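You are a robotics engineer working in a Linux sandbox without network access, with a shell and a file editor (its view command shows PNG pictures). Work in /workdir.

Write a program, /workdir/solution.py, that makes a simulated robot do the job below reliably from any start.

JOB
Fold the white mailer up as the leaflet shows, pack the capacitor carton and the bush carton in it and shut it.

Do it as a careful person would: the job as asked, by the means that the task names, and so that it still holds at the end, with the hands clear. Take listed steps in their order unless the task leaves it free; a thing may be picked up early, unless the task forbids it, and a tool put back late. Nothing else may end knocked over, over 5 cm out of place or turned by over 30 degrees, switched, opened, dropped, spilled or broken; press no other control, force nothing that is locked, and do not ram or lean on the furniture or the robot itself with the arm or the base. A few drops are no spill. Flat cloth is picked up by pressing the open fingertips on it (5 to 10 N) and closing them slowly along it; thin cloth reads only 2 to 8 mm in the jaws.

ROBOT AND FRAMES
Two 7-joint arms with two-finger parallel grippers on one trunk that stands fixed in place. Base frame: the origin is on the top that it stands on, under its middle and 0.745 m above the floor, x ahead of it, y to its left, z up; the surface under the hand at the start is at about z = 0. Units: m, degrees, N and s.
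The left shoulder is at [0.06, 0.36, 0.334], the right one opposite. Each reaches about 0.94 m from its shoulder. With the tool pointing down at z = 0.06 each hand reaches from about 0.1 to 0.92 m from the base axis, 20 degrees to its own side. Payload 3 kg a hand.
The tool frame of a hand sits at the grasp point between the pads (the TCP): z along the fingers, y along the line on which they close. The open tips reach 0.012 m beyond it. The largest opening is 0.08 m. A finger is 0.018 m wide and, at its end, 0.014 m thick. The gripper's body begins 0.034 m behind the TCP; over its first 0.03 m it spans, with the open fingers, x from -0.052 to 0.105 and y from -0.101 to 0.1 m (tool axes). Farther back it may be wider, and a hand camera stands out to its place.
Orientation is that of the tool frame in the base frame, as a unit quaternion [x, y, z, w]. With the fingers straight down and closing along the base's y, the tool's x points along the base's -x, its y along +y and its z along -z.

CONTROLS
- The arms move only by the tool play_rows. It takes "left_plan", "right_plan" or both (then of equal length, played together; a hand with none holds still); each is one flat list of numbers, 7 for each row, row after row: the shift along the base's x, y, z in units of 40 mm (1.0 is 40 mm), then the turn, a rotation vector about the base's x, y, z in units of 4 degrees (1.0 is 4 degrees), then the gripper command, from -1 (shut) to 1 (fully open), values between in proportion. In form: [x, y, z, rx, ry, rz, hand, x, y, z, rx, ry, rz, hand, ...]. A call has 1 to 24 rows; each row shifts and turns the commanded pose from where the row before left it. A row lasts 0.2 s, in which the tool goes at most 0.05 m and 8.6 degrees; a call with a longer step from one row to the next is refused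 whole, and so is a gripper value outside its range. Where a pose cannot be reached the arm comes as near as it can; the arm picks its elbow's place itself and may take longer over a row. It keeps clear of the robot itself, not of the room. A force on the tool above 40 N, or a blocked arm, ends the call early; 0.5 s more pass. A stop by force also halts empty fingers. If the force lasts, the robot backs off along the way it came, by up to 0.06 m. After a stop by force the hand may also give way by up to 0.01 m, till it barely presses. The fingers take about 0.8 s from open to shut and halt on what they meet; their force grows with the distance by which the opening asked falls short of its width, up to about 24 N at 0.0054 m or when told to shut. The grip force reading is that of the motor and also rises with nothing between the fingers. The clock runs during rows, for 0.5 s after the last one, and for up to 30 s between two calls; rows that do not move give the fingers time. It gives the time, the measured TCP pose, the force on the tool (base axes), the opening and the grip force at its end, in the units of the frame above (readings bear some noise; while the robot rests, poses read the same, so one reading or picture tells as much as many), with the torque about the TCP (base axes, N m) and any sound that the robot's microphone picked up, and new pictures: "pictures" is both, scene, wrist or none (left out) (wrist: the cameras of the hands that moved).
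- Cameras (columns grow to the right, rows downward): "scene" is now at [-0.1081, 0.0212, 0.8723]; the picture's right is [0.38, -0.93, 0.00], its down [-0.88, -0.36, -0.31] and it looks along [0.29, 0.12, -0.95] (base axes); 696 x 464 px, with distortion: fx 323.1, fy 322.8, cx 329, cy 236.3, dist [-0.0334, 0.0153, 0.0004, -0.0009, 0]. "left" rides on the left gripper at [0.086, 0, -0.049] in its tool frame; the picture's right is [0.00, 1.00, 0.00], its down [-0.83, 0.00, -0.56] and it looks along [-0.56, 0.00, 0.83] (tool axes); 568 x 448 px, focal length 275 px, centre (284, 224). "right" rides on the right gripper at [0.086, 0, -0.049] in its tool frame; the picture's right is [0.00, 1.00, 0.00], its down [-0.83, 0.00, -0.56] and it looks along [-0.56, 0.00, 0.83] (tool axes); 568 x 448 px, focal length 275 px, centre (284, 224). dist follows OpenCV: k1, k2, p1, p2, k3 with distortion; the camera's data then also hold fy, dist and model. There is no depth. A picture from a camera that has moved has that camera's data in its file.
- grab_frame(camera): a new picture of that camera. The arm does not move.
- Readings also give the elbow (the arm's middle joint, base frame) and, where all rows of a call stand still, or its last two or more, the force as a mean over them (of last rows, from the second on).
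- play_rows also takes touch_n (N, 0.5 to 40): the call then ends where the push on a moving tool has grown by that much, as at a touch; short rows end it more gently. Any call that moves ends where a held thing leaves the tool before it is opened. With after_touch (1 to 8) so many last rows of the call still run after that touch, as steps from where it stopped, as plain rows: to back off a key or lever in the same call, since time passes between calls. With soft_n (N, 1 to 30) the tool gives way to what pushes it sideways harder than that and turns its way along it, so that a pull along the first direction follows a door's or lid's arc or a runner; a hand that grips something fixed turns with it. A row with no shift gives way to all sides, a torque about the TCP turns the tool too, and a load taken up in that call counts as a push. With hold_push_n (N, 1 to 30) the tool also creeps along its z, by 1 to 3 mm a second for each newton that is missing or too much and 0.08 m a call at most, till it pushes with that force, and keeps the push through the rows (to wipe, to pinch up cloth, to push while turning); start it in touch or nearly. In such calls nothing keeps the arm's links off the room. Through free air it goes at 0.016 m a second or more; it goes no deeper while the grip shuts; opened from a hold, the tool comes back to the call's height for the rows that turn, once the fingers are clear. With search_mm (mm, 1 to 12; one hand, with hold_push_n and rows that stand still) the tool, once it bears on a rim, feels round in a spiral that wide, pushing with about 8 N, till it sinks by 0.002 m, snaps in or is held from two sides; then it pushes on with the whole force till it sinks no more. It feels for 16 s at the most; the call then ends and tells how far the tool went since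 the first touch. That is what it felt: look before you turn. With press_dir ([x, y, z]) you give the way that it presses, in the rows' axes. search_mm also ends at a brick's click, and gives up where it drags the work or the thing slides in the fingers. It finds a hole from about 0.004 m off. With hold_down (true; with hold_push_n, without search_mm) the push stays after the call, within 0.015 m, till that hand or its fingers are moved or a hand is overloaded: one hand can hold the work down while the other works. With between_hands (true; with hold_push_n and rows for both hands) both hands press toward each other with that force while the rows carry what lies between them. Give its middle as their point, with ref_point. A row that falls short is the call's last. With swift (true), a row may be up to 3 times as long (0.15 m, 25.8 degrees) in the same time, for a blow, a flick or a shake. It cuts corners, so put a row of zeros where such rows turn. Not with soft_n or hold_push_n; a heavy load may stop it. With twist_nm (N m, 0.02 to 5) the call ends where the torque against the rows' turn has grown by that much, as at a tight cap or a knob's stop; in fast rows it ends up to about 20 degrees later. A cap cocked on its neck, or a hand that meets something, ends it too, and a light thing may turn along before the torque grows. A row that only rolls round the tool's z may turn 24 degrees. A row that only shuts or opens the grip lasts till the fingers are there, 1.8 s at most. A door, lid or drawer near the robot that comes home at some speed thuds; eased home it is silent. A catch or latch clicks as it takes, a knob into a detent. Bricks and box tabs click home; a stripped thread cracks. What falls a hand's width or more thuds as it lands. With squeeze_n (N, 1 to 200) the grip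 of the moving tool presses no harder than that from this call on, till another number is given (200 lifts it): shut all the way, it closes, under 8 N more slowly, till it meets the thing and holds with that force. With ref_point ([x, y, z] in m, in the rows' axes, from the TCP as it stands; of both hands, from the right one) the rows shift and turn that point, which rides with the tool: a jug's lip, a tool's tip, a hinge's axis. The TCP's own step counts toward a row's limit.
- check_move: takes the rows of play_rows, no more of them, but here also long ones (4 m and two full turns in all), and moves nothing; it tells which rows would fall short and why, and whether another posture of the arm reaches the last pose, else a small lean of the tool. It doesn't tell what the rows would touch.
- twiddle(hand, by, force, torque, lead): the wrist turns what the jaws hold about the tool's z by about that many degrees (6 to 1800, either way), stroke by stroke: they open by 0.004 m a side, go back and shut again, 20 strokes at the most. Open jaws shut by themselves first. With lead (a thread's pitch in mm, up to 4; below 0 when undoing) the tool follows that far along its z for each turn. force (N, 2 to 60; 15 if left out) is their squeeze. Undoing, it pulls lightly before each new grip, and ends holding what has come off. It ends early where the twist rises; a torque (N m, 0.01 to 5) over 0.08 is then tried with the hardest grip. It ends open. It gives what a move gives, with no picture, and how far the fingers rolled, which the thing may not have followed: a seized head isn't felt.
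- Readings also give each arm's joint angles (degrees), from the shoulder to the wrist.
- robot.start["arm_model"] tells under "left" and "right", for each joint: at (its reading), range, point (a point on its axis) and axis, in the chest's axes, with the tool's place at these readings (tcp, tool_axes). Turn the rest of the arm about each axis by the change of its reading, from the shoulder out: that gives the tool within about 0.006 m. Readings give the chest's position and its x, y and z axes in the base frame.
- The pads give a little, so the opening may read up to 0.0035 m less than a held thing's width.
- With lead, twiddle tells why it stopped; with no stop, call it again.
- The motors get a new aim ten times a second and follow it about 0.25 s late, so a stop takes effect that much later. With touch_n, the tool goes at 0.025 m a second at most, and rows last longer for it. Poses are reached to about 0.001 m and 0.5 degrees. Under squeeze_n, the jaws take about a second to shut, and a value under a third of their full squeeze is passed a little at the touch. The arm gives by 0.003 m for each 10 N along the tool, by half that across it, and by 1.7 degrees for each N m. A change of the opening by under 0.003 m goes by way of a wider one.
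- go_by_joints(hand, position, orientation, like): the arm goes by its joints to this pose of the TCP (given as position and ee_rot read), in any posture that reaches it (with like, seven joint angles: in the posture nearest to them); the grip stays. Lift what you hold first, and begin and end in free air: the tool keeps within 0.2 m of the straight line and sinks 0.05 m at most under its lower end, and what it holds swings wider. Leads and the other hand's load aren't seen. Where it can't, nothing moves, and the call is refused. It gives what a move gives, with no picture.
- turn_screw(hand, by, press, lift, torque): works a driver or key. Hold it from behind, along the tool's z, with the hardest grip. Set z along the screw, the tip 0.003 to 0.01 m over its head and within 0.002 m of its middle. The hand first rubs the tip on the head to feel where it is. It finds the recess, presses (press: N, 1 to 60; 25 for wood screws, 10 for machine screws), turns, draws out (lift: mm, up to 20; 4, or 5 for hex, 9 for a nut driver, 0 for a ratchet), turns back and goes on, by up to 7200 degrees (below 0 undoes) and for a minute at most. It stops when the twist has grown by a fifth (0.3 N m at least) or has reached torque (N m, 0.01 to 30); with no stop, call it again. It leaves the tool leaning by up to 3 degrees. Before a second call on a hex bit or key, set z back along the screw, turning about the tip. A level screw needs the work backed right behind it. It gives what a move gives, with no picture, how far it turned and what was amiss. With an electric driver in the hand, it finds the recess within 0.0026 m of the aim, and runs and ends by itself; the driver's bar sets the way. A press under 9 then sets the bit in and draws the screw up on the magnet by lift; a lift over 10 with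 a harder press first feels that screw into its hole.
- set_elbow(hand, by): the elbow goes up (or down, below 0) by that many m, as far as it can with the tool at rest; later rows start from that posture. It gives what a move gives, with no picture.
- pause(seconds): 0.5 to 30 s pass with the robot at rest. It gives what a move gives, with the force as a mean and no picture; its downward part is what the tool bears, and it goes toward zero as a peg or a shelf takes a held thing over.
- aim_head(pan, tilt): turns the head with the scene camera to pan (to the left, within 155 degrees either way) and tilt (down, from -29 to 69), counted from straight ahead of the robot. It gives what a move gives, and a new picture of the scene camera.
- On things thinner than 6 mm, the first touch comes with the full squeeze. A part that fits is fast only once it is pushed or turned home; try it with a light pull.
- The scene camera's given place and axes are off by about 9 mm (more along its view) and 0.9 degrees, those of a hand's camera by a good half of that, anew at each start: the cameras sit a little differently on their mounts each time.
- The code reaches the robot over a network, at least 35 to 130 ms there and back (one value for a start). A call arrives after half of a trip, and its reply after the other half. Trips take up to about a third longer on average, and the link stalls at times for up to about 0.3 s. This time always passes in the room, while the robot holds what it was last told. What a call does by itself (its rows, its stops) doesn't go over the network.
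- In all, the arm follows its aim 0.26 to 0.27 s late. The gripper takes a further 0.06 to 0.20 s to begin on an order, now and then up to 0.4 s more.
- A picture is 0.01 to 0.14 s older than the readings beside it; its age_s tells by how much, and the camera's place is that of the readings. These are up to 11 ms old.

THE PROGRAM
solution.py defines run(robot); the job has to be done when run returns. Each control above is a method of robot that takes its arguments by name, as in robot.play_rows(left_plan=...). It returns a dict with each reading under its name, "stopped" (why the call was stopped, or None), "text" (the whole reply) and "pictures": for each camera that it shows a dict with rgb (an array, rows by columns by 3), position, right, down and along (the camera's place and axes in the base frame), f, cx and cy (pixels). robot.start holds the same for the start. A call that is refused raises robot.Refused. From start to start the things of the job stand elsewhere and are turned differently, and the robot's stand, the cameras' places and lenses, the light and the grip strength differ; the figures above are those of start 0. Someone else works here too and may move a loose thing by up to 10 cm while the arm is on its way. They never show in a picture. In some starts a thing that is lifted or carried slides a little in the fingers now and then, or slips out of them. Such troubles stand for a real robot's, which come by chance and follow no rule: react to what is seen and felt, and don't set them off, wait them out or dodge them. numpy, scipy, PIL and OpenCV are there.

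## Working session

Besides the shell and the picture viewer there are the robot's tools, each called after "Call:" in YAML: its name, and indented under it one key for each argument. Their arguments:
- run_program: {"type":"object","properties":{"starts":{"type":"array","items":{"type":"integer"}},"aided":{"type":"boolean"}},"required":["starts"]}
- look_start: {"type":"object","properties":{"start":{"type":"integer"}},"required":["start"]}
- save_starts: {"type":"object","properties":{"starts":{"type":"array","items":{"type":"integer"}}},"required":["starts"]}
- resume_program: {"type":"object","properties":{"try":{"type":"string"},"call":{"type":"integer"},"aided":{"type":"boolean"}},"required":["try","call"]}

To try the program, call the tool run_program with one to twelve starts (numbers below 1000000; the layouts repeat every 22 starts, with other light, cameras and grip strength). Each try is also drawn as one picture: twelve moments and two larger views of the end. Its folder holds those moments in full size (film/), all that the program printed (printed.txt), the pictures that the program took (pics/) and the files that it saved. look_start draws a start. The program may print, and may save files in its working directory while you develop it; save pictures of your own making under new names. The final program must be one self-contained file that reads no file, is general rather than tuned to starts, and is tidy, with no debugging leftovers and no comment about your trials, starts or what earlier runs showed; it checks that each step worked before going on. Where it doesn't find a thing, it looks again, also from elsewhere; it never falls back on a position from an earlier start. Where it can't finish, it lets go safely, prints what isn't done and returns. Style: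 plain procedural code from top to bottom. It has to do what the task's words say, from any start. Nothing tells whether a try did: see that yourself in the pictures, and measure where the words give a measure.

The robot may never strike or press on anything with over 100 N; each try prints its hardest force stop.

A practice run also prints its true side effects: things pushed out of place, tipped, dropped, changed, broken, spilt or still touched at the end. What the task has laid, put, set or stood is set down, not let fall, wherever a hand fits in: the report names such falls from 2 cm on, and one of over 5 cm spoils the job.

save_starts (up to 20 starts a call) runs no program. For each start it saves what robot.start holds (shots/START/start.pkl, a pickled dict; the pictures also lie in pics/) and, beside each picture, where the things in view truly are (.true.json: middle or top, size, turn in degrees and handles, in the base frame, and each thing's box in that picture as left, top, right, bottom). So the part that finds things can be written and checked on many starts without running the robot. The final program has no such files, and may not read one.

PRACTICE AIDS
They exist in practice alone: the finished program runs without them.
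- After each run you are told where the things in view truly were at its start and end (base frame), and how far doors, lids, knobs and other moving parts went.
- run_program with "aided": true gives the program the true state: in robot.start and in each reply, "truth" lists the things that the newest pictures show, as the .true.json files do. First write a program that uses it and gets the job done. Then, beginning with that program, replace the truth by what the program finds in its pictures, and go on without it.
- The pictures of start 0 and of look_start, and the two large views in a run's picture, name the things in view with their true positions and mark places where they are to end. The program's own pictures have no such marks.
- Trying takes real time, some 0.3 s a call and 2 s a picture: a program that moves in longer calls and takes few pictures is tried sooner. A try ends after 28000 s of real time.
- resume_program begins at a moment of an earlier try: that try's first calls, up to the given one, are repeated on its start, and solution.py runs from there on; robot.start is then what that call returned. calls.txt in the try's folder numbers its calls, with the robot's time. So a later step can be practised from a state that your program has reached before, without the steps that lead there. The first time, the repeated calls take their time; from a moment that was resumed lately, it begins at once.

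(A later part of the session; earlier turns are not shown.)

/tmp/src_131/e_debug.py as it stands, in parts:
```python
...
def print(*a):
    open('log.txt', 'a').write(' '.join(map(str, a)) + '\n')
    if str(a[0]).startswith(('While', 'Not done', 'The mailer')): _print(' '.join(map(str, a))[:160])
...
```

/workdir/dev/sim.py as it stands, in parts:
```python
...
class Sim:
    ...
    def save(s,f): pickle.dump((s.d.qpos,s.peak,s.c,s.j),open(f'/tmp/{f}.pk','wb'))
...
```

```bash
cd /workdir && cat solution.py | sed -n 1,480p
```

```text
"""Fold the flat mailer, pack the two cartons in it and shut it.

Lengths are in mm and angles in degrees.
A hand's pose is [x, y, z, heading, lean_x, lean_y, gap]: the point between the fingertips'
ends, the side that the camera is on, the way that the wrist leans, and the jaws' opening.
The mailer's frame lies under the middle of its floor, with x toward the front wall.
A side is 1 for the mailer's left and -1 for its right; the hand of that side does the work
on it while the other hand holds the front wall.
"""
from contextlib import suppress
from functools import partial
from itertools import product
from types import SimpleNamespace

import cv2
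import numpy as np
from scipy.spatial.transform import Rotation

HAND = {1: 'left', -1: 'right'}
SIDE = {'left': 1, 'right': -1}
SHOULDER = {'left': np.array([60., 360.]), 'right': np.array([60., -360.])}
PARK = {'left': [235, 115, 330, 75, 0, 0, 80], 'right': [285, -600, 330, -135, 11, 11, 80]}
WATCH = {'left': [255, 45, 230, 75, 0, 0, 80], 'right': [335, -150, 220, -55, 0, 0, 80]}
ASIDE = [395, -310, 230, -120, 0, 0, 80]    # the right hand, between those two
ALOFT = [500, -440, 450, -135, 0, 0, 80]    # the right hand, with its arm well off the table
LOOKOUT = [360, -100, 330, 80, 0, 0, 80]    # the left hand, over the middle of the table
ATTEMPTS = 8    # at a step of the job
TRIES = 4       # at a part of a step
TIP = 12.3      # from the TCP to the fingertips' ends
FINGER = 14     # thickness of a fingertip
CARTONS = {'capacitor carton': (62, 40, 18), 'bush carton': (55, 36, 17)}

# robot, its last reading, each hand's commanded pose, and what is known of the things
now = SimpleNamespace()


class Trouble(Exception):
    """A step did not go as planned."""


# ---------------------------------------------------------------- poses

def sind(angle):
    return np.sin(np.radians(angle))


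def cosd(angle):
    return np.cos(np.radians(angle))


def wrap(angle, period=360):
    return (angle + period / 2) % period - period / 2


def bearing(vector):
    return np.degrees(np.arctan2(vector[1], vector[0]))


def rotation(vector):
    return Rotation.from_rotvec(vector, degrees=True).as_matrix()


def spin(angle):
    return rotation([0, 0, angle])


def tool_axes(pose):
    return rotation([-pose[5], pose[4], 0]) @ spin(pose[3]) @ np.diag([1., -1, -1])


def tcp(pose):
    """The TCP of a pose, in m."""
    return (np.asarray(pose[:3]) - tool_axes(pose)[:, 2] * TIP) / 1000


def pose_of(point, axes, near, gap):
    """The pose with these tool axes whose heading is the nearest to `near`."""
    up = -axes[:, 2]
    level = np.hypot(up[0], up[1])
    lean = up[:2] / max(level, 1e-9) * bearing([up[2], level])
    heading = bearing(rotation([lean[1], -lean[0], 0]) @ axes[:, 0])
    return np.r_[point, near + wrap(heading - near), lean, gap]


def changed(pose, **parts):
    pose = np.array(pose, float)
    for name, value in parts.items():
        pose[['x', 'y', 'z', 'heading', 'lean_x', 'lean_y', 'gap'].index(name)] = value
    return pose


def raised(pose, by):
    return changed(pose, z=pose[2] + by)


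def reach(hand, pose):
    return np.linalg.norm(pose[:2] - SHOULDER[hand])


def kept_out(hand, pose, radius=335):
    """The pose, moved away from the hand's shoulder if it is nearer to it than this."""
    way = pose[:2] - SHOULDER[hand]
    return np.r_[SHOULDER[hand] + way * max(1, radius / reach(hand, pose)), pose[2:]]


def lean_lacking(hand, pose):
    """How much farther the wrist has to lean away from the shoulder for the arm to reach."""
    outward = (pose[:2] - SHOULDER[hand]) / reach(hand, pose)
    return outward * max(0, (328 - reach(hand, pose)) / 4 - outward @ pose[4:6])


def leaned_out(hand, pose):
    return np.r_[pose[:4], pose[4:6] + lean_lacking(hand, pose), pose[6]]


def at(x, y, z, heading=0, lean_x=0, lean_y=0, gap=0, side=1, finger=0, by=(0, 0, 0)):
    """The pose that puts a point of the hand at a place in the mailer's frame.

    That point lies `by` (tool axes) from the middle between the fingertips, or from the pad of
    a finger (1 or -1 along the tool's y). With side -1 everything is mirrored.
    """
    turn = spin(now.box[2])
    pose = np.r_[turn @ [x, side * y, z] + [*now.box[:2], 0], side * heading + now.box[2],
                 turn[:2, :2] @ [lean_x, side * lean_y], gap]
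    pose[:3] -= tool_axes(pose) @ [by[0], side * (by[1] + finger * gap / 2), by[2]]
    return pose


def in_box(pose):
    """A pose in the mailer's frame."""
    turn = spin(-now.box[2])
    return np.r_[turn @ np.subtract(pose[:3], [*now.box[:2], 0]), pose[3] - now.box[2],
                 turn[:2, :2] @ pose[4:6], pose[6]]


def measured(hand, near=None):
    axes = Rotation.from_quat(now.reading[hand + '_ee_rot']).as_matrix()
    point = np.array(now.reading[hand + '_position']) * 1000 + axes[:, 2] * TIP
    return pose_of(point, axes, now.aim[hand][3] if near is None else near, opening(hand))


def opening(hand):
    return now.reading[hand + '_width'] * 1000


def force(hand):
    """The force on a hand, in the mailer's axes."""
    felt = now.reading.get(hand + '_mean force', now.reading[hand + '_ft_force'])
    return spin(-now.box[2]) @ felt


# ---------------------------------------------------------------- the arms' postures

def chain(hand, joints):
    """The TCP (m), the tool's axes, and a point and the axis of each joint."""
    model = now.arms[hand]
    points, axes = np.array(model['point']), np.array(model['axis'])
    turn, shift = np.eye(3), np.array(now.reading['chest position'], float)
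    for i, step in enumerate(rotation(axes * np.subtract(joints, model['at'])[:, None])):
        point = points[i].copy()
        points[i], axes[i] = turn @ point + shift, turn @ axes[i]
        turn = turn @ step
        shift = points[i] - turn @ point
    return turn @ model['tcp'] + shift, turn @ np.array(model['tool_axes']).T, points, axes


def jacobian(tip, points, axes):
    return np.vstack([np.cross(axes, tip - points).T, .3 * axes.T])


def pose_error(pose, tip, axes):
    turn = Rotation.from_matrix(tool_axes(pose) @ axes.T).as_rotvec()
    return np.degrees(np.r_[tcp(pose) - tip, .3 * turn])


def nearest_posture(hand, pose, joints, count=7):
    """The joint angles nearest to these that reach the pose; only the first `count` move."""
    joints = np.array(joints, float)
    for _ in range(30):
        tip, turn, points, axes = chain(hand, joints)
        error = pose_error(pose, tip, turn)
        if np.linalg.norm(error) < .01:
            break
        step = np.linalg.lstsq(jacobian(tip, points, axes)[:, :count], error, rcond=1e-3)[0]
        joints[:count] += step * min(1, 12 / np.abs(step).max())
    return joints


def posture(hand, pose, swing=0):
    """Joint angles for a pose with the elbow up and the forearm rolled by about `swing`."""
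    side, unit = SIDE[hand], np.eye(7)
    base = -side * bearing(pose[:2] - SHOULDER[hand])
    joints = np.array([base, 10, 0, 140, swing, 30, side * pose[3] - 180 + base - swing])
    signs = np.array([-side, 1, -side])
    for _ in range(40):
        tip, turn, points, axes = chain(hand, joints)
        axes[:3], points[:3] = np.eye(3), points[1]     # the shoulder as one ball joint
        weights = np.array([1, 2.5, 12 * (joints[3] > 172), 6 * (joints[5] < -29)])
        wishes = np.array([unit[4], axes[3, 1] * unit[0] - axes[3, 0] * unit[1], unit[3], unit[5]])
        misses = [swing - joints[4], -np.degrees(axes[3, 2]), 172 - joints[3], -29 - joints[5]]
        step = np.linalg.lstsq(
            np.vstack([3000 * jacobian(tip, points, axes), wishes * weights[:, None], .7 * unit]),
            np.r_[3000 * pose_error(pose, tip, turn), misses * weights, np.zeros(7)],
            rcond=None)[0]
        step *= min(1, 12 / np.abs(step).max())
        shoulder = (Rotation.from_rotvec(step[:3], degrees=True)
                    * Rotation.from_euler('ZYZ', joints[:3] * signs, degrees=True))
        a, b, c = shoulder.as_euler('ZYZ', degrees=True) * signs
        joints = np.r_[(a, b, c) if abs(c) < 90 else (wrap(a + 180), -b, wrap(c + 180)),
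                       joints[3:] + step[3:]]
        if np.abs(step).max() < .1:
            break
    if abs(joints[1]) < 4:      # an upright upper arm turns at its first joint alone
        joints = nearest_posture(hand, pose, joints + joints[2] * (unit[0] - unit[2]))
    return joints


def posture_with_roll(hand, pose, roll):
    """Joint angles for a pose with the last joint at `roll`, which sets the wrist's place."""
    joints = posture(hand, pose)
    for angle in np.linspace(joints[6], roll, 8)[1:]:
        joints = nearest_posture(hand, pose, np.r_[joints[:6], angle], 6)
    return joints


# ---------------------------------------------------------------- moving

def plan(start, poses):
    """The flat list of rows that leads from one pose through the others."""
    rows = []
    for pose in poses:
        turn = Rotation.from_matrix(tool_axes(pose) @ tool_axes(start).T).as_rotvec(degrees=True)
        rows += [*(tcp(pose) - tcp(start)) / .04, *turn / 4, np.clip(pose[6] / 40 - 1, -1, 1)]
        start = pose
    return [float(value) for value in rows]


def note(reply, hands):
    """Take over the readings after a move. Returns why it stopped or fell short, if it did."""
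    now.reading = reply
    now.clicks += reply['text'].count('click')
    why = reply['stopped'] or ('out of reach' if 'out of reach' in reply['text'] else '')
    for hand in SIDE if reply['stopped'] else hands:
        error = measured(hand) - now.aim[hand]
        if why:
            now.aim[hand][:6] += error[:6]
        elif np.linalg.norm(error[:3]) > 5 + np.linalg.norm(force(hand)) / 1.5:
            now.aim[hand][:3] += error[:3]
    return why


def play(paths, rest=0, holding=False, roughly=False, **options):
    """Move each hand through its poses, one row for each, and then rest for so many rows."""
    count = max(map(len, paths.values())) + rest
    paths = {hand: list(path) + [path[-1]] * (count - len(path)) for hand, path in paths.items()}
    size = int(np.ceil(count / np.ceil(count / 24)))
    first = 0
    while first < count:
        parts = {hand: path[first:first + size] for hand, path in paths.items()}
        try:
            reply = now.robot.play_rows(
                **{hand + '_plan': plan(now.aim[hand], part) for hand, part in parts.items()},
                **options)
        except now.robot.Refused as refusal:
            raise Trouble(f'a move was refused: {refusal}')
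        for hand, part in parts.items():
            now.aim[hand] = np.array(part[-1], float)
        why = note(reply, paths)
        if roughly and why == 'out of reach':
            why = ''
        if why and (holding or 'left the tool' not in why):
            raise Trouble(why)
        if why:     # card that only brushed the fingers has left them: go on from there
            distances = sum(np.linalg.norm((part - measured(hand))[:, :6], axis=1)
                            for hand, part in parts.items())
            first += int(distances.argmin())
        else:
            first += size


def go(hand, *way, step=30, turn=7, **options):
    """Move a hand along straight lines through these poses, `step` mm a row at the most."""
    start, path = now.aim[hand], []
    for pose in np.array(way, float):
        angle = np.linalg.norm((pose - start)[3:6])
        distance = np.linalg.norm(tcp(pose) - tcp(start)) * 1000
        count = int(max(1, np.ceil(distance / step - 1e-6), np.ceil(angle / turn)))
        path += list(np.linspace(start, pose, count + 1)[1:])
        start = pose
    play({hand: path}, **options)


def set_gap(hand, gap, **options):
    go(hand, changed(now.aim[hand], gap=gap), rest=3, **options)


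def wait(seconds):
    now.reading = now.robot.pause(seconds=seconds)


def reachable(hand, *way):
    rows = plan(now.aim[hand], np.array(way, float))
    text = now.robot.check_move(**{hand + '_plan': rows})['text']
    return 'short by' not in text


def by_joints(hand, pose, joints):
    reply = now.robot.go_by_joints(
        hand=hand, position=tcp(pose).tolist(), like=joints.tolist(),
        orientation=Rotation.from_matrix(tool_axes(pose)).as_quat().tolist())
    now.aim[hand][:6] = pose[:6]
    why = note(reply, [hand])
    if why:
        raise Trouble(why)


def hop(hand, pose, joints, stride=30):
    """Go to a pose and a posture in hops so short that the hand keeps to its way."""
    if abs(pose[6] - now.aim[hand][6]) > 1:
        go(hand, changed(now.aim[hand], gap=pose[6]))
    start = np.array(now.reading[hand + '_joint angles'])
    count = int(np.abs(joints - start).max() / stride) + 2
    in_place = np.allclose(pose, now.aim[hand], atol=2)
    radius = min(335, reach(hand, now.aim[hand]), reach(hand, pose))
    way = [kept_out(hand, via, radius) for via in np.linspace(now.aim[hand], pose, count)]
    try:
        for via, like in zip(way[1:], np.linspace(start, joints, count)[1:]):
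            by_joints(hand, via, nearest_posture(hand, via, like))
    except now.robot.Refused:
        if not reachable(hand, pose):
            raise Trouble(f'the {hand} hand finds no way')
        go(hand, pose)
        if not in_place:
            hop(hand, pose, joints)


def glide(hand, *way, swing=0):
    """Move through free air, arriving at each pose in a well-defined posture."""
    for pose in np.array(way, float):
        hop(hand, pose, posture(hand, pose, swing))


def settle(hand, swing=0):
    glide(hand, now.aim[hand], swing=swing)


def carry(goal, *hands, lift=0, holding=True):
    """Move the hands as one with the mailer, so that it comes to the goal (x, y, turn)."""
    held = {hand: in_box(now.aim[hand]) for hand in hands}
    change = goal - now.box
    count = int(max(np.hypot(*change[:2]) / 12, abs(change[2]) / 4, abs(lift) / 8)) + 1
    paths = {hand: [] for hand in hands}
    for i, place in enumerate(np.linspace(now.box, goal, count + 1)[1:], 1):
        now.box = place
        for hand in hands:
            paths[hand].append(raised(at(*held[hand]), lift * i / count))
    play(paths, rest=1, holding=holding)


# ---------------------------------------------------------------- the mailer's shape

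def make_panels():
    """Each panel of the flat blank: what it hangs on, its hinge, and its corners (x, y)."""
    def panel(parent, hinge, axis, corners, side=1):
        return SimpleNamespace(parent=parent, hinge=np.array([hinge[0], side * hinge[1], 1.5]),
                               axis=np.array([side * axis[0], axis[1], 0]),
                               corners=np.array(corners, float) * [1, side])

    def both(half):
        return half + [(x, -y) for x, y in half[::-1]]

    def across(half):
        return half + [(-x, y) for x, y in half[::-1]]

    panels = {
        'floor': panel(None, (0, 0), (0, 0), both([(52.5, 88), (-52.5, 88)])),
        'front': panel('floor', (52.5, 0), (0, -1),
                       both([(52.5, 85), (111, 85), (111, 11), (102, 6)])),
        'back': panel('floor', (-52.5, 0), (0, 1), both([(-52.5, 85), (-111.5, 85)])),
        'lid': panel('back', (-111.5, 0), (0, 1), both([(-111.5, 77), (-212.5, 77)])),
        'tuck': panel('lid', (-212.5, 0), (0, 1),
                      both([(-212.5, 72), (-241, 72), (-252, 70), (-261, 62), (-263.5, 50)])),
    }
    ear = [(55.5, 85), (55.5, 129), (59, 132.5), (93, 132.5), (107.5, 108), (109, 85)]
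    wing = [(-113.5, 77), (-117.5, 90), (-129, 105), (-141, 115), (-156, 125.5), (-187, 125.5),
            (-204, 77)]
    for side in (1, -1):
        flap = partial(panel, axis=(1, 0), side=side)
        panels['front ear', side] = flap('front', (0, 85), corners=ear)
        panels['back ear', side] = flap('back', (0, 85), corners=[(-x, y) for x, y in ear])
        panels['wing', side] = flap('lid', (0, 77), corners=wing)
        panels['outer', side] = flap('floor', (0, 88), corners=across([(53.6, 88), (53.6, 147.5)]))
        panels['top', side] = flap(('outer', side), (0, 147.5),
                                   corners=across([(50, 147.5), (50, 154)]))
        panels['inner', side] = flap(('top', side), (0, 154), corners=across(
            [(49.5, 154), (47, 209.5), (36.5, 209.5), (36.5, 212.5), (18.5, 212.5), (18.5, 209.5)]))
    return panels


PANELS = make_panels()


def make_outline():
    """Points along the panels' edges, each with one farther along and one inside the panel."""
    slots = [[(x - 10.7, y - 2), (x + 10.7, y - 2), (x + 10.7, y + 2), (x - 10.7, y + 2)]
             for x in (-27.5, 27.5) for y in (-81, 81)]
    loops = [(i, panel.corners, 1) for i, panel in enumerate(PANELS.values())]
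    rows = []
    for number, corners, inward in loops + [(0, np.array(slot), -1) for slot in slots]:
        inward *= np.sign(cv2.contourArea(np.float32(corners), True))
        for start, end in zip(corners, np.roll(corners, -1, 0)):
            length = np.linalg.norm(end - start)
            count = round(length / 7)
            inside = spin(90)[:2, :2] @ (end - start) * inward * 4.5 / length
            for share in (np.arange(count) + .5) / count:
                point = start + share * (end - start)
                hinges = [i for i, panel in enumerate(PANELS.values())
                          if i and number in (i, NAMES.index(panel.parent))
                          and abs((point - panel.hinge[:2]) @ panel.axis[1::-1]) < .1
                          and all(cv2.pointPolygonTest(np.float32(part.corners), point, True) > -.1
                                  for part in (panel, PANELS[panel.parent]))]
                trio = [point, point + (end - start) / count, point + inside]
                rows.append((np.c_[trio, [1.5] * 3, [1] * 3], number, max(hinges, default=0)))
    points, panel, hinge = map(np.array, zip(*rows))
    return SimpleNamespace(points=points, panel=panel, hinge=hinge)


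def carried_by(name):
    """The numbers of a panel and of all that hang on it."""
    return [NAMES.index(name)] + [number for child, panel in PANELS.items()
                                  if panel.parent == name for number in carried_by(child)]


NAMES = list(PANELS)
OUTLINE = make_outline()
SLABS = np.array([[[*panel.corners.min(0) + 1, .7], [*panel.corners.max(0) - 1, 2.3]]
                  for panel in PANELS.values()])


def rigid(turns, shifts):
    matrices = np.tile(np.eye(4), (len(turns), 1, 1))
    matrices[:, :3, :3], matrices[:, :3, 3] = rotation(turns), shifts
    return matrices


def panel_frames(folds):
    """For each set of fold angles, what takes each panel of the flat blank to its place."""
    frames = {None: np.eye(4)}
    for angles, (name, panel) in zip(folds.T, PANELS.items()):
        turn = rigid(angles[:, None] * panel.axis, panel.hinge)
        turn[:, :3, 3] -= turn[:, :3, :3] @ panel.hinge
        frames[name] = frames[panel.parent] @ turn
    return np.stack([frames[name] for name in NAMES], 1)


# ---------------------------------------------------------------- pictures

MOUNT_DOUBTS = np.array([5, 5, 10, .7, .7, .7])     # a camera's shift and turn, in its own axes
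POST = [[[-46, -46, 0], [46, 46, 40]], [[-28, -28, 0], [28, 28, 700]]]


def hand_blocks(hand, own):
    """Boxes round the parts of a hand, in its tool frame."""
    half = opening(hand) / 2
    blocks = [[[-33, -104, -100], [33, 104, -33]], [[-55, -45, -90], [-30, 45, -42]],
              [[-46, -46, -300], [46, 46, -95]]]
    for way in (1, -1):
        blocks += [[[-11, way * (half - 1), -8], [10, way * (half + 15), 13]],
                   [[-12, way * (half - 1), -36], [11, way * (half + 27), -14]]]
    return blocks if own else blocks + [[[30, -32, -105], [118, 32, -36]]]


def colour_gains(camera, rgb):
    """What takes out a camera's colour cast, judged by the robot's white arms or grey fingers."""
    scene = camera == 'scene'
    pixels = cv2.blur(rgb, (5, 5))[0 if scene else -8:].reshape(-1, 3) + 1.
    pixels = pixels[pixels.max(1) <= max(245, np.percentile(pixels.max(1), 20))]
    white = np.median(pixels[pixels[:, 2] >= np.percentile(pixels[:, 2], 92 if scene else 50)], 0)
    return np.float32(([1.02, 1, .95] if scene else [1.05, 1, .89]) / white * white[1])
```

```bash
cd /workdir && grep -n "MOVED" runs/137_start5/log.txt runs/137_start5/texts.txt | head; cat src/e_debug.py | head -70; python3 - <<'E'
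from PIL import Image
ims=[Image.open(f'runs/137_start5/film/{n}') for n in ['04_68s.png','05_89s.png','06_106s.png','07_127s.png']]
w,h=ims[0].size
print(w,h)
W=Image.new('RGB',(2*w,2*h))
for i,m in enumerate(ims): W.paste(m,((i%2)*w,(i//2)*h))
W.thumbnail((1400,1000)); W.save('/tmp/m.png')
E
```

```text
runs/137_start5/log.txt:25:   MOVED mailer leaflet [0.483, -0.14, 0.133] [0.478, -0.049, 0.133]
runs/137_start5/log.txt:26:   MOVED mailer leaflet [0.478, -0.049, 0.133] [0.475, -0.012, 0.133]


import pickle
np.set_printoptions(precision=1, suppress=True, linewidth=220)
D = SimpleNamespace(T={}, seen=set(), n=0, calls=0, log=[], step='', stop=99, troubles=0, limit=1, save=True)
class Halt(BaseException): pass
TN = {'front': 'front wall', 'back': 'back wall', 'lid': 'lid', 'tuck': 'tuck flap'}
for _s, _n in ((1, 'right '), (-1, 'left ')):
    TN.update({(k, _s): _n + v for k, v in (('front ear', 'front ear'), ('back ear', 'back ear'), ('outer', 'outer wall'), ('top', 'wall top'), ('inner', 'inner wall'), ('wing', 'lid wing'))})
def short(k): return {'front': 'F', 'back': 'B'}.get(k, k) if isinstance(k, str) else ''.join(w[0] for w in k[0].split()) + '+-'[k[1] < 0]
_print = print
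def print(*a):
    open('log.txt', 'a').write(' '.join(map(str, a)) + '\n')
    if str(a[0]).startswith(('While', 'Not done', 'The mailer')): _print(' '.join(map(str, a))[:160])
def take_truth(r):
    D.seen = set()
    for t in r.get('truth', []):
        n = t['name'].replace('white mailer ', ''); o = D.T.get(n, t); D.T[n] = t; D.seen.add(n)
        if 'now' not in t and 'centre' in t and n != 'white mailer' and 'carton' not in n and np.linalg.norm(np.subtract(o['centre'], t['centre'])) > .003: print('   MOVED', n, o['centre'], t['centre'])
def true_box():
    t = D.T['white mailer']; return np.array([t['centre'][0]*1000, t['centre'][1]*1000, wrap(t['yaw']-90)])
def true_folds(): return {k: D.T[n]['now'] for k, n in TN.items() if n in D.seen}
def save_view(r, camera, tag):
    D.n += 1
    if 'pictures' in r and D.save:
        p = dict(r['pictures'][camera]); p['rgb'] = cv2.imencode('.png', p['rgb'])[1]
        pickle.dump(dict(pic=p, camera=camera, tag=tag, step=D.step, truth=dict(D.T), seen=D.seen, aim={h: measured(h) for h in SIDE}, box=now.box, fold=dict(now.fold), reading={k: v for k, v in now.reading.items() if k not in ('pictures', 'truth')}, mounts=now.mounts, cartons=now.cartons, holder=now.holder, latched=set(now.latched), retrying=now.retrying), open(f'v{D.n:03d}.pkl', 'wb'))
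def debug_view(r, camera):
    take_truth(r); f = __import__('sys')._getframe(2); save_view(r, camera, (f.f_locals.get('outcomes') or [None])[0] or f.f_locals.get('name'))
def debug_fit(view, best, worked_on):
    if 'white mailer' not in D.T: return print(f'  v{D.n}{view.camera[0]} m{best.share:.2f}/{best.evidence:.0f}', best.state[:3], *[f'{short(k)}={a:.0f}' for k, a in zip(NAMES, best.state[3:]) if k in worked_on])
    e = best.state[:3] - true_box(); e[2] = wrap(e[2]); f = true_folds(); p = np.abs(wrap(now.box - true_box())).max()
    print(f'  v{D.n}{view.camera[0]} m{best.share:.2f}/{best.evidence:.0f} e{e} p{p:.0f}'.replace('  ', ' '), *[f'{short(k)}={a:.0f}/{f.get(k, -1):.0f}' for k, a in zip(NAMES, best.state[3:]) if k in worked_on or abs(a - f.get(k, a)) > 8], *[f"tilt{D.T['white mailer']['tilt']}"] * (D.T['white mailer']['tilt'] > 1))
def debug_carton(name, view, size, score, place):
    t = D.T.get(name); e = None
    if t and place is not None: e = place - [t['centre'][0]*1000, t['centre'][1]*1000, t['yaw']]; e[2] = wrap(e[2], 180); e = np.round(e)
    print(f' v{D.n} {name[:4]} {score:.2f} h{size[2]}', None if place is None else np.round(place), 'e', e)
def debug_reply(r):
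    take_truth(r); open('texts.txt', 'a').write(r['text'] + '\n====\n')
    odd = [l[:170] for l in r['text'].split('\n') if any(w in l for w in ('short', 'sound', 'leant', 'heard', 'stopped'))]
    if odd: print('   !!', odd)
def show(h, tag=''):
    m = measured(h); t = D.T.get('white mailer'); I = lambda v: ','.join(f'{x:.0f}' for x in v); f = true_folds()
    last = D.__dict__.setdefault('last', {}); ch = {k: v for k, v in f.items() if abs(v - last.get(k, 0)) > 1.5}; last.update(ch)
    print(' ', tag, h[0], I(in_box(m)[:3]), 'F', I(force(h)), f'w{m[6]:.0f}', ' '.join(f'{short(k)}={v:.0f}' for k, v in ch.items()), f"@{I(true_box())} t{t.get('tilt')}" if t else '', 'J', I(now.reading[h + '_joint angles']), now.robot.contacts() if hasattr(type(now.robot), 'contacts') else '')
def debug_step(n, title):
    if hasattr(type(now.robot), 'contacts'): print('   ', now.robot.contacts())
    n += D.first; D.step = title; print(n, title, 't', now.reading.get('time_s'), 'box', now.box)
    pickle.dump(({k: v for k, v in now.__dict__.items() if k not in ('robot', 'reading')}, now.reading.get('time_s')), open(f's{n:02d}.pkl', 'wb'))
    if n >= D.stop: raise Halt
def debug_trouble():
    for h in SIDE: show(h, 'TROUBLE')
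    D.troubles += 1
    if D.troubles >= D.limit: raise Halt
D.first = 0; D.state = None
_run, _begin = run, begin
def begin(robot):
    take_truth(robot.start)
    if not D.state: return _begin(robot)
    now.robot = robot; now.reading = robot.pause(seconds=.5); now.__dict__.update(pickle.loads(D.state)[0])
def run(robot):
    del STEPS[:D.first]
    try: _run(robot)
    except Halt: pass
640 400
```

View /tmp/m.png

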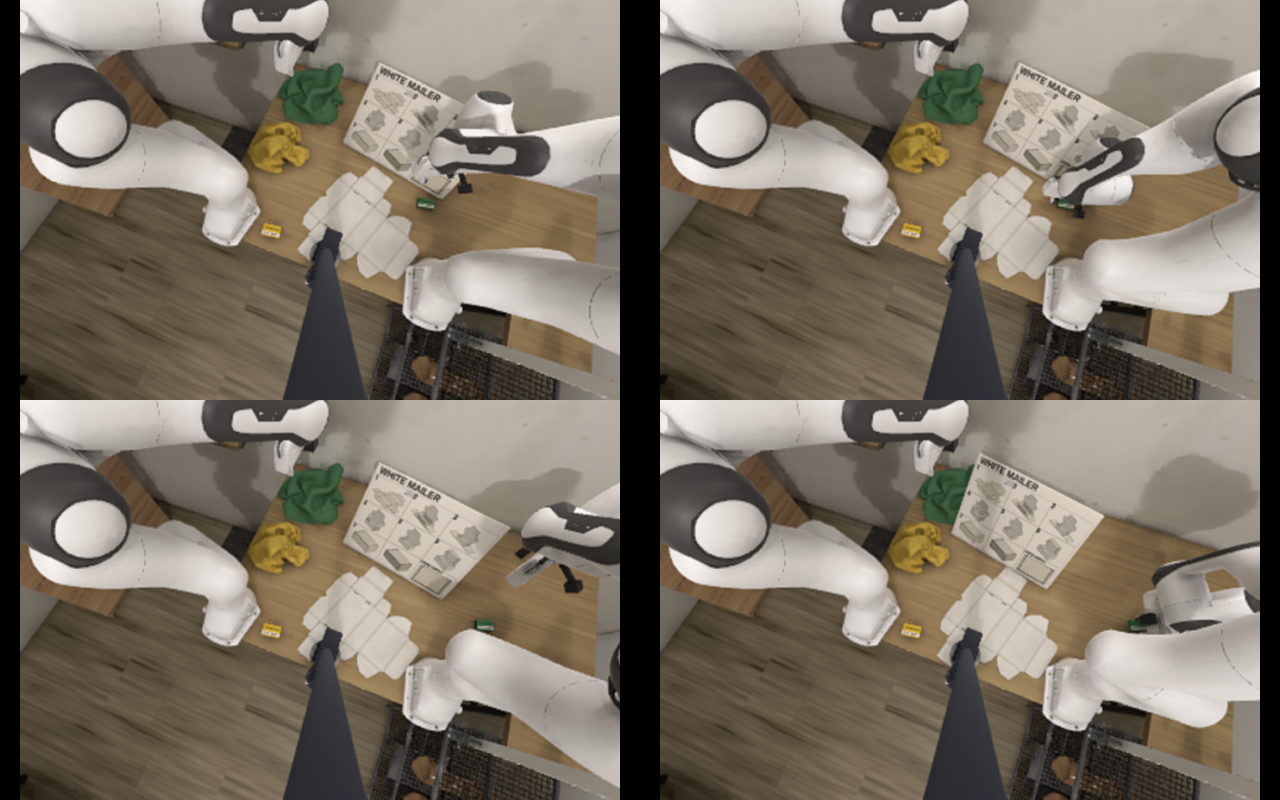

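Call:
run_program:
  starts: [73,74,77,78,79,80,81,82,84,86,88,93]

```text
start 73: the program ran to its end; ended at 1098 s after 678 calls; force stops 1, the hardest at 40 N; side effects: none; picture: runs/138_start73/film.png
truly, at the start (base frame, m): white mailer middle [0.199, -0.273, 0.002], turned 80.0 degrees; capacitor carton middle [0.285, -0.654, 0.009], turned 165.0 degrees; white mailer inside top [0.195, -0.273, 0.003], turned 80.0 degrees; bush carton middle [0.132, -0.67, 0.009], turned 44.0 degrees; yellow t-shirt middle [-0.011, -0.708, 0.032], its own corners (two of the hem, then the upper outer ends) [[0.01, -0.765, 0.001], [-0.037, -0.715, 0.001], [-0.001, -0.602, 0.004], [0.025, -0.68, 0.001]], the middle of its top edge [0.022, -0.693, 0.059], 18% lying open; white mailer right front ear middle [0.297, -0.182, 0.002], turned to -0.0 degrees (shut 90.0, open 0.0); white mailer left inner wall middle [0.166, -0.454, 0.002], turned to 0.0 degrees (shut 90.0, open 0.0); white mailer right inner wall middle [0.232, -0.093, 0.002], turned to 0.0 degrees (shut 90.0, open 0.0); white mailer right wall top middle [0.226, -0.125, 0.002], turned to 0.0 degrees (shut 90.0, open 0.0); green shorts middle [-0.301, -0.664, 0.031], its own corners (two of the hem, then the upper outer ends) [[-0.338, -0.633, 0.001], [-0.375, -0.73, 0.002], [-0.184, -0.73, 0.002], [-0.259, -0.611, 0.002]], the middle of its top edge [-0.2, -0.578, 0.001], 22% lying open; white mailer left wall top middle [0.172, -0.422, 0.002], turned to 0.0 degrees (shut 90.0, open 0.0); white mailer right outer wall middle [0.22, -0.157, 0.002], turned to -0.0 degrees (shut 90.0, open 0.0); white mailer front wall middle [0.279, -0.288, 0.002], turned to 0.0 degrees (shut 90.0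, open 0.0)
truly, at the end (base frame, m): white mailer middle [0.115, 0.006, 0.002], turned 102.0 degrees; capacitor carton middle [0.128, -0.026, 0.012], turned 12.0 degrees; white mailer inside top [0.111, 0.006, 0.003], turned 102.0 degrees; bush carton middle [0.118, 0.035, 0.012], turned -168.0 degrees; white mailer left wall top middle [0.132, -0.077, 0.061], turned to 81.3 degrees (shut 90.0, open 0.0); white mailer left front ear middle [0.165, -0.07, 0.032], turned to 89.4 degrees (shut 90.0, open 0.0); white mailer left lid wing middle [0.13, -0.065, 0.039], turned to 101.9 degrees (shut 90.0, open 0.0); white mailer left inner wall middle [0.132, -0.073, 0.033], turned to 97.9 degrees (shut 90.0, open 0.0); white mailer left outer wall middle [0.133, -0.08, 0.031], turned to 89.6 degrees (shut 90.0, open 0.0); white mailer lid middle [0.115, 0.006, 0.06], turned to 89.3 degrees (shut 90.0, open 0.0); white mailer tuck flap middle [0.164, 0.017, 0.033], turned to 89.8 degrees (shut 90.0, open 0.0); white mailer front wall middle [0.169, 0.018, 0.031], turned to 83.6 degrees (shut 90.0, open 0.0); white mailer back wall middle [0.064, -0.004, 0.031], turned to 91.3 degrees (shut 90.0, open 0.0); white mailer right wall top middle [0.097, 0.09, 0.061], turned to 86.1 degrees (shut 90.0, open 0.0); white mailer right lid wing middle [0.1, 0.079, 0.039], turned to 99.0 degrees (shut 90.0, open 0.0); white mailer right front ear middle [0.129, 0.097, 0.032], turned to 89.4 degrees (shut 90.0, open 0.0)
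truly, parts that move: white mailer right front ear turns from 90 (shut) to 0 (open) degrees: -0 at the start, -0 to 157.6 on the way, 89.4 at the end; white mailer left inner wall turns from 90 (shut) to 0 (open) degrees: 0 at the start, 0 to 128.4 on the way, 97.9 at the end; white mailer right inner wall turns from 90 (shut) to 0 (open) degrees: 0 at the start, 0 to 128.5 on the way, 92.7 at the end; white mailer right wall top turns from 90 (shut) to 0 (open) degrees: 0 at the start, -2.1 to 89 on the way, 86.1 at the end; white mailer left wall top turns from 90 (shut) to 0 (open) degrees: 0 at the start, -2.1 to 85 on the way, 81.3 at the end; white mailer right outer wall turns from 90 (shut) to 0 (open) degrees: -0 at the start, -0 to 90.5 on the way, 89.5 at the end; white mailer front wall turns from 90 (shut) to 0 (open) degrees: 0 at the start, 0 to 124.5 on the way, 83.6 at the end; white mailer left front ear turns from 90 (shut) to 0 (open) degrees: -0 at the start, -0 to 155.4 on the way, 89.4 at the end
While folding the right wing: the wing does not stay in
The mailer is folded, packed and shut.

start 74: the program ran to its end; ended at 1036 s after 630 calls; force stops 0; side effects: none; picture: runs/138_start74/film.png
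truly, at the start (base frame, m): white mailer middle [0.209, -0.199, 0.002], turned 100.0 degrees; capacitor carton middle [0.313, -0.525, 0.009], turned -157.0 degrees; white mailer inside top [0.205, -0.2, 0.003], turned 100.0 degrees; bush carton middle [0.312, -0.661, 0.009], turned -179.0 degrees; white mailer left inner wall middle [0.24, -0.38, 0.002], turned to 0.0 degrees (shut 90.0, open 0.0); white mailer left front ear middle [0.307, -0.292, 0.002], turned to -0.0 degrees (shut 90.0, open 0.0); white mailer left wall top middle [0.234, -0.348, 0.002], turned to 0.0 degrees (shut 90.0, open 0.0); white mailer left outer wall middle [0.229, -0.315, 0.002], turned to -0.0 degrees (shut 90.0, open 0.0)
truly, at the end (base frame, m): white mailer middle [0.115, 0.007, 0.002], turned 101.0 degrees; capacitor carton middle [0.127, -0.024, 0.012], turned 11.0 degrees; white mailer inside top [0.111, 0.007, 0.003], turned 101.0 degrees; bush carton middle [0.117, 0.036, 0.012], turned 13.0 degrees; white mailer left wall top middle [0.131, -0.076, 0.061], turned to 81.0 degrees (shut 90.0, open 0.0); white mailer left front ear middle [0.163, -0.07, 0.032], turned to 89.4 degrees (shut 90.0, open 0.0); white mailer left lid wing middle [0.128, -0.065, 0.038], turned to 98.9 degrees (shut 90.0, open 0.0); white mailer left inner wall middle [0.13, -0.072, 0.033], turned to 98.2 degrees (shut 90.0, open 0.0); white mailer left outer wall middle [0.131, -0.079, 0.031], turned to 89.6 degrees (shut 90.0, open 0.0); white mailer lid middle [0.114, 0.007, 0.059], turned to 89.9 degrees (shut 90.0, open 0.0); white mailer tuck flap middle [0.164, 0.017, 0.032], turned to 89.3 degrees (shut 90.0, open 0.0); white mailer front wall middle [0.169, 0.018, 0.031], turned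 to 83.6 degrees (shut 90.0, open 0.0); white mailer back wall middle [0.064, -0.002, 0.031], turned to 91.3 degrees (shut 90.0, open 0.0); white mailer right wall top middle [0.099, 0.091, 0.061], turned to 78.8 degrees (shut 90.0, open 0.0); white mailer right lid wing middle [0.1, 0.08, 0.038], turned to 99.0 degrees (shut 90.0, open 0.0); white mailer right front ear middle [0.131, 0.097, 0.032], turned to 89.4 degrees (shut 90.0, open 0.0)
truly, parts that move: white mailer left inner wall turns from 90 (shut) to 0 (open) degrees: 0 at the start, 0 to 129.9 on the way, 98.2 at the end; white mailer left front ear turns from 90 (shut) to 0 (open) degrees: -0 at the start, -0 to 153.4 on the way, 89.4 at the end; white mailer left wall top turns from 90 (shut) to 0 (open) degrees: 0 at the start, -2.3 to 85 on the way, 81 at the end; white mailer left outer wall turns from 90 (shut) to 0 (open) degrees: -0 at the start, -0.1 to 90.5 on the way, 89.6 at the end; white mailer front wall turns from 90 (shut) to 0 (open) degrees: 0 at the start, 0 to 124.6 on the way, 83.6 at the end; white mailer right front ear turns from 90 (shut) to 0 (open) degrees: -0 at the start, -0 to 154.8 on the way, 89.4 at the end; white mailer right outer wall turns from 90 (shut) to 0 (open) degrees: -0 at the start, -0.1 to 90.4 on the way, 89.6 at the end; white mailer right wall top turns from 90 (shut) to 0 (open) degrees: 0 at the start, -2.2 to 81.7 on the way, 78.8 at the end
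The mailer is folded, packed and shut.

start 77: the program ran to its end; ended at 1075 s after 656 calls; force stops 0; side effects: none; picture: runs/138_start77/film.png
truly, at the start (base frame, m): white mailer middle [0.244, -0.288, 0.002], turned 32.0 degrees; capacitor carton middle [0.289, -0.556, 0.009], turned 143.0 degrees; white mailer inside top [0.242, -0.285, 0.003], turned 32.0 degrees; bush carton middle [0.2, -0.568, 0.009], turned -174.0 degrees; yellow t-shirt middle [0.089, -0.708, 0.032], its own corners (two of the hem, then the upper outer ends) [[0.11, -0.765, 0.001], [0.063, -0.715, 0.001], [0.099, -0.602, 0.004], [0.125, -0.68, 0.001]], the middle of its top edge [0.122, -0.693, 0.059], 18% lying open; switch base leaflet middle [-0.179, -1.062, 0.468], turned 90.0 degrees; patterned pencil case middle [0.846, 0.217, -0.017], turned -90.0 degrees; white mailer right inner wall middle [0.4, -0.192, 0.002], turned to 0.0 degrees (shut 90.0, open 0.0); green shorts middle [-0.201, -0.664, 0.031], its own corners (two of the hem, then the upper outer ends) [[-0.238, -0.633, 0.001], [-0.275, -0.73, 0.002], [-0.084, -0.73, 0.002], [-0.159, -0.611, 0.002]], the middle of its top edge [-0.1, -0.578, 0.001], 22% lying open; white mailer right wall top middle [0.373, -0.209, 0.002], turned to 0.0 degrees (shut 90.0, open 0.0)
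truly, at the end (base frame, m): white mailer middle [0.116, 0.007, 0.002], turned 102.0 degrees; capacitor carton middle [0.134, -0.021, 0.012], turned 12.0 degrees; white mailer inside top [0.112, 0.006, 0.003], turned 102.0 degrees; bush carton middle [0.119, 0.037, 0.012], turned 12.0 degrees; white mailer left wall top middle [0.133, -0.077, 0.061], turned to 82.0 degrees (shut 90.0, open 0.0); white mailer left front ear middle [0.165, -0.07, 0.032], turned to 89.4 degrees (shut 90.0, open 0.0); white mailer left lid wing middle [0.129, -0.066, 0.038], turned to 98.9 degrees (shut 90.0, open 0.0); white mailer left inner wall middle [0.132, -0.073, 0.033], turned to 97.2 degrees (shut 90.0, open 0.0); white mailer left outer wall middle [0.134, -0.08, 0.031], turned to 89.6 degrees (shut 90.0, open 0.0); white mailer lid middle [0.115, 0.006, 0.059], turned to 91.5 degrees (shut 90.0, open 0.0); white mailer front wall middle [0.171, 0.018, 0.031], turned to 83.4 degrees (shut 90.0, open 0.0); white mailer tuck flap middle [0.165, 0.017, 0.032], turned to 87.5 degrees (shut 90.0, open 0.0); white mailer left back ear middle [0.104, -0.083, 0.03], turned to 89.5 degrees (shut 90.0, open 0.0); white mailer back wall middle [0.065, -0.004, 0.031], turned to 90.0 degrees (shut 90.0, open 0.0); white mailer right wall top middle [0.099, 0.09, 0.061], turned to 81.5 degrees (shut 90.0, open 0.0); white mailer right lid wing middle [0.1, 0.078, 0.038], turned to 99.0 degrees (shut 90.0, open 0.0)
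truly, parts that move: white mailer right inner wall turns from 90 (shut) to 0 (open) degrees: 0 at the start, 0 to 128.7 on the way, 97.6 at the end; white mailer right wall top turns from 90 (shut) to 0 (open) degrees: 0 at the start, -1.6 to 83.9 on the way, 81.5 at the end; white mailer left front ear turns from 90 (shut) to 0 (open) degrees: -0 at the start, -0 to 156.8 on the way, 89.4 at the end; white mailer front wall turns from 90 (shut) to 0 (open) degrees: 0 at the start, 0 to 125.7 on the way, 83.4 at the end; white mailer left outer wall turns from 90 (shut) to 0 (open) degrees: -0 at the start, -0 to 90.5 on the way, 89.6 at the end; white mailer left wall top turns from 90 (shut) to 0 (open) degrees: 0 at the start, -1.5 to 84.5 on the way, 82 at the end; white mailer left inner wall turns from 90 (shut) to 0 (open) degrees: 0 at the start, 0 to 126.9 on the way, 97.2 at the end; white mailer right outer wall turns from 90 (shut) to 0 (open) degrees: -0 at the start, -0.1 to 90.5 on the way, 89.5 at the end
The mailer is folded, packed and shut.

start 78: the program ran to its end; ended at 1131 s after 667 calls; force stops 0; side effects: none; picture: runs/138_start78/film.png
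truly, at the start (base frame, m): white mailer middle [0.208, -0.271, 0.002], turned 65.0 degrees; capacitor carton middle [0.236, -0.744, 0.009], turned -161.0 degrees; white mailer inside top [0.204, -0.27, 0.003], turned 65.0 degrees; bush carton middle [0.184, -0.593, 0.009], turned -166.0 degrees; yellow t-shirt middle [-0.011, -0.708, 0.032], its own corners (two of the hem, then the upper outer ends) [[0.01, -0.765, 0.001], [-0.037, -0.715, 0.001], [-0.001, -0.602, 0.004], [0.025, -0.68, 0.001]], the middle of its top edge [0.022, -0.693, 0.059], 18% lying open; white mailer right front ear middle [0.326, -0.207, 0.002], turned to -0.0 degrees (shut 90.0, open 0.0); white mailer right inner wall middle [0.285, -0.105, 0.002], turned to 0.0 degrees (shut 90.0, open 0.0); white mailer right wall top middle [0.271, -0.134, 0.002], turned to 0.0 degrees (shut 90.0, open 0.0); white mailer left inner wall middle [0.131, -0.438, 0.002], turned to 0.0 degrees (shut 90.0, open 0.0); white mailer right outer wall middle [0.257, -0.164, 0.002], turned to -0.0 degrees (shut 90.0, open 0.0); green shorts middle [-0.301, -0.664, 0.031], its own corners (two of the hem, then the upper outer ends) [[-0.338, -0.633, 0.001], [-0.375, -0.73, 0.002], [-0.184, -0.73, 0.002], [-0.259, -0.611, 0.002]], the middle of its top edge [-0.2, -0.578, 0.001], 22% lying open; white mailer left wall top middle [0.145, -0.408, 0.002], turned to 0.0 degrees (shut 90.0, open 0.0)
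truly, at the end (base frame, m): white mailer middle [0.115, 0.009, 0.002], turned 101.0 degrees; capacitor carton middle [0.126, -0.023, 0.012], turned 11.0 degrees; white mailer inside top [0.111, 0.008, 0.003], turned 101.0 degrees; bush carton middle [0.112, 0.037, 0.012], turned 10.0 degrees; white mailer left wall top middle [0.131, -0.075, 0.061], turned to 85.7 degrees (shut 90.0, open 0.0); white mailer left front ear middle [0.163, -0.069, 0.032], turned to 89.4 degrees (shut 90.0, open 0.0); white mailer left lid wing middle [0.128, -0.064, 0.037], turned to 99.3 degrees (shut 90.0, open 0.0); white mailer left inner wall middle [0.131, -0.071, 0.032], turned to 93.6 degrees (shut 90.0, open 0.0); white mailer left outer wall middle [0.132, -0.078, 0.031], turned to 89.5 degrees (shut 90.0, open 0.0); white mailer front wall middle [0.17, 0.019, 0.031], turned to 83.6 degrees (shut 90.0, open 0.0); white mailer lid middle [0.115, 0.009, 0.058], turned to 91.3 degrees (shut 90.0, open 0.0); white mailer tuck flap middle [0.165, 0.018, 0.03], turned to 88.1 degrees (shut 90.0, open 0.0); white mailer back wall middle [0.064, -0.001, 0.031], turned to 91.3 degrees (shut 90.0, open 0.0); white mailer right wall top middle [0.1, 0.092, 0.061], turned to 85.4 degrees (shut 90.0, open 0.0); white mailer right lid wing middle [0.101, 0.081, 0.037], turned to 99.2 degrees (shut 90.0, open 0.0); white mailer right front ear middle [0.132, 0.098, 0.032], turned to 89.4 degrees (shut 90.0, open 0.0)
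truly, parts that move: white mailer right front ear turns from 90 (shut) to 0 (open) degrees: -0 at the start, -0 to 155.2 on the way, 89.4 at the end; white mailer right inner wall turns from 90 (shut) to 0 (open) degrees: 0 at the start, 0 to 128.5 on the way, 93.7 at the end; white mailer right wall top turns from 90 (shut) to 0 (open) degrees: 0 at the start, -2.3 to 88 on the way, 85.4 at the end; white mailer left inner wall turns from 90 (shut) to 0 (open) degrees: 0 at the start, 0 to 128 on the way, 93.6 at the end; white mailer right outer wall turns from 90 (shut) to 0 (open) degrees: -0 at the start, -0.1 to 90.5 on the way, 89.5 at the end; white mailer left wall top turns from 90 (shut) to 0 (open) degrees: 0 at the start, -2.3 to 89 on the way, 85.7 at the end; white mailer left front ear turns from 90 (shut) to 0 (open) degrees: -0 at the start, -0 to 156.2 on the way, 89.4 at the end; white mailer left outer wall turns from 90 (shut) to 0 (open) degrees: -0 at the start, -0 to 90.5 on the way, 89.5 at the end
The mailer is folded, packed and shut.

start 79: the program ran to its end; ended at 1113 s after 684 calls; force stops 0; side effects: none; picture: runs/138_start79/film.png
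truly, at the start (base frame, m): white mailer middle [0.221, -0.276, 0.002], turned 61.0 degrees; capacitor carton middle [0.145, -0.562, 0.009], turned 86.0 degrees; white mailer inside top [0.218, -0.274, 0.003], turned 61.0 degrees; bush carton middle [0.279, -0.517, 0.009], turned -139.0 degrees; yellow t-shirt middle [-0.011, -0.708, 0.032], its own corners (two of the hem, then the upper outer ends) [[0.01, -0.765, 0.001], [-0.037, -0.715, 0.001], [-0.001, -0.602, 0.004], [0.025, -0.68, 0.001]], the middle of its top edge [0.022, -0.693, 0.059], 18% lying open; white mailer right inner wall middle [0.309, -0.115, 0.002], turned to 0.0 degrees (shut 90.0, open 0.0); white mailer right front ear middle [0.344, -0.22, 0.002], turned to -0.0 degrees (shut 90.0, open 0.0); white mailer right wall top middle [0.293, -0.144, 0.002], turned to 0.0 degrees (shut 90.0, open 0.0); white mailer right outer wall middle [0.278, -0.172, 0.002], turned to -0.0 degrees (shut 90.0, open 0.0); patterned pencil case middle [0.746, 0.217, -0.017], turned -90.0 degrees; white mailer right back ear middle [0.202, -0.143, 0.002], turned to 0.0 degrees (shut 90.0, open 0.0); switch base leaflet middle [-0.279, -1.062, 0.468], turned 90.0 degrees; white mailer front wall middle [0.293, -0.315, 0.002], turned to 0.0 degrees (shut 90.0, open 0.0)
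truly, at the end (base frame, m): white mailer middle [0.114, 0.01, 0.002], turned 102.0 degrees; capacitor carton middle [0.129, -0.021, 0.012], turned -168.0 degrees; white mailer inside top [0.111, 0.009, 0.003], turned 102.0 degrees; bush carton middle [0.115, 0.037, 0.012], turned 12.0 degrees; white mailer left wall top middle [0.132, -0.074, 0.061], turned to 80.3 degrees (shut 90.0, open 0.0); white mailer left front ear middle [0.164, -0.067, 0.032], turned to 89.4 degrees (shut 90.0, open 0.0); white mailer left lid wing middle [0.129, -0.063, 0.038], turned to 99.0 degrees (shut 90.0, open 0.0); white mailer left inner wall middle [0.131, -0.07, 0.033], turned to 98.9 degrees (shut 90.0, open 0.0); white mailer left outer wall middle [0.133, -0.077, 0.031], turned to 89.6 degrees (shut 90.0, open 0.0); white mailer lid middle [0.114, 0.009, 0.059], turned to 90.3 degrees (shut 90.0, open 0.0); white mailer front wall middle [0.169, 0.021, 0.031], turned to 83.5 degrees (shut 90.0, open 0.0); white mailer tuck flap middle [0.164, 0.02, 0.032], turned to 89.0 degrees (shut 90.0, open 0.0); white mailer left back ear middle [0.104, -0.08, 0.029], turned to 89.5 degrees (shut 90.0, open 0.0); white mailer back wall middle [0.064, -0.001, 0.031], turned to 91.3 degrees (shut 90.0, open 0.0); white mailer right wall top middle [0.097, 0.093, 0.061], turned to 78.8 degrees (shut 90.0, open 0.0); white mailer right lid wing middle [0.099, 0.081, 0.038], turned to 99.1 degrees (shut 90.0, open 0.0)
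truly, parts that move: white mailer right inner wall turns from 90 (shut) to 0 (open) degrees: 0 at the start, 0 to 127.2 on the way, 100 at the end; white mailer right front ear turns from 90 (shut) to 0 (open) degrees: -0 at the start, -0 to 158 on the way, 89.4 at the end; white mailer right wall top turns from 90 (shut) to 0 (open) degrees: 0 at the start, -1.8 to 85 on the way, 78.8 at the end; white mailer right outer wall turns from 90 (shut) to 0 (open) degrees: -0 at the start, -0.1 to 90.5 on the way, 89.6 at the end; white mailer right back ear turns from 90 (shut) to 0 (open) degrees: 0 at the start, 0 to 144.3 on the way, 89.4 at the end; white mailer front wall turns from 90 (shut) to 0 (open) degrees: 0 at the start, 0 to 125.1 on the way, 83.5 at the end; white mailer left inner wall turns from 90 (shut) to 0 (open) degrees: 0 at the start, 0 to 127 on the way, 98.9 at the end; white mailer left wall top turns from 90 (shut) to 0 (open) degrees: 0 at the start, -0.6 to 84.4 on the way, 80.3 at the end
The mailer is folded, packed and shut.

start 80: the program ran to its end; ended at 1119 s after 656 calls; force stops 0; side effects: none; picture: runs/138_start80/film.png
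truly, at the start (base frame, m): white mailer middle [0.283, -0.33, 0.002], turned 83.0 degrees; capacitor carton middle [0.321, -0.609, 0.009], turned -71.0 degrees; white mailer inside top [0.279, -0.329, 0.003], turned 83.0 degrees; bush carton middle [0.257, -0.694, 0.009], turned -164.0 degrees; white mailer left front ear middle [0.349, -0.447, 0.002], turned to -0.0 degrees (shut 90.0, open 0.0); white mailer front wall middle [0.364, -0.34, 0.002], turned to 0.0 degrees (shut 90.0, open 0.0); white mailer left outer wall middle [0.268, -0.447, 0.002], turned to -0.0 degrees (shut 90.0, open 0.0); white mailer left wall top middle [0.263, -0.479, 0.002], turned to 0.0 degrees (shut 90.0, open 0.0); white mailer left inner wall middle [0.259, -0.511, 0.002], turned to 0.0 degrees (shut 90.0, open 0.0); white mailer right front ear middle [0.376, -0.233, 0.002], turned to -0.0 degrees (shut 90.0, open 0.0); white mailer back wall middle [0.201, -0.319, 0.002], turned to -0.0 degrees (shut 90.0, open 0.0); white mailer right outer wall middle [0.298, -0.213, 0.002], turned to -0.0 degrees (shut 90.0, open 0.0); white mailer right inner wall middle [0.306, -0.148, 0.002], turned to 0.0 degrees (shut 90.0, open 0.0); white mailer right wall top middle [0.302, -0.18, 0.002], turned to 0.0 degrees (shut 90.0, open 0.0); white mailer right back ear middle [0.216, -0.213, 0.002], turned to 0.0 degrees (shut 90.0, open 0.0); white mailer lid middle [0.121, -0.309, 0.002], turned to -0.0 degrees (shut 90.0, open 0.0)
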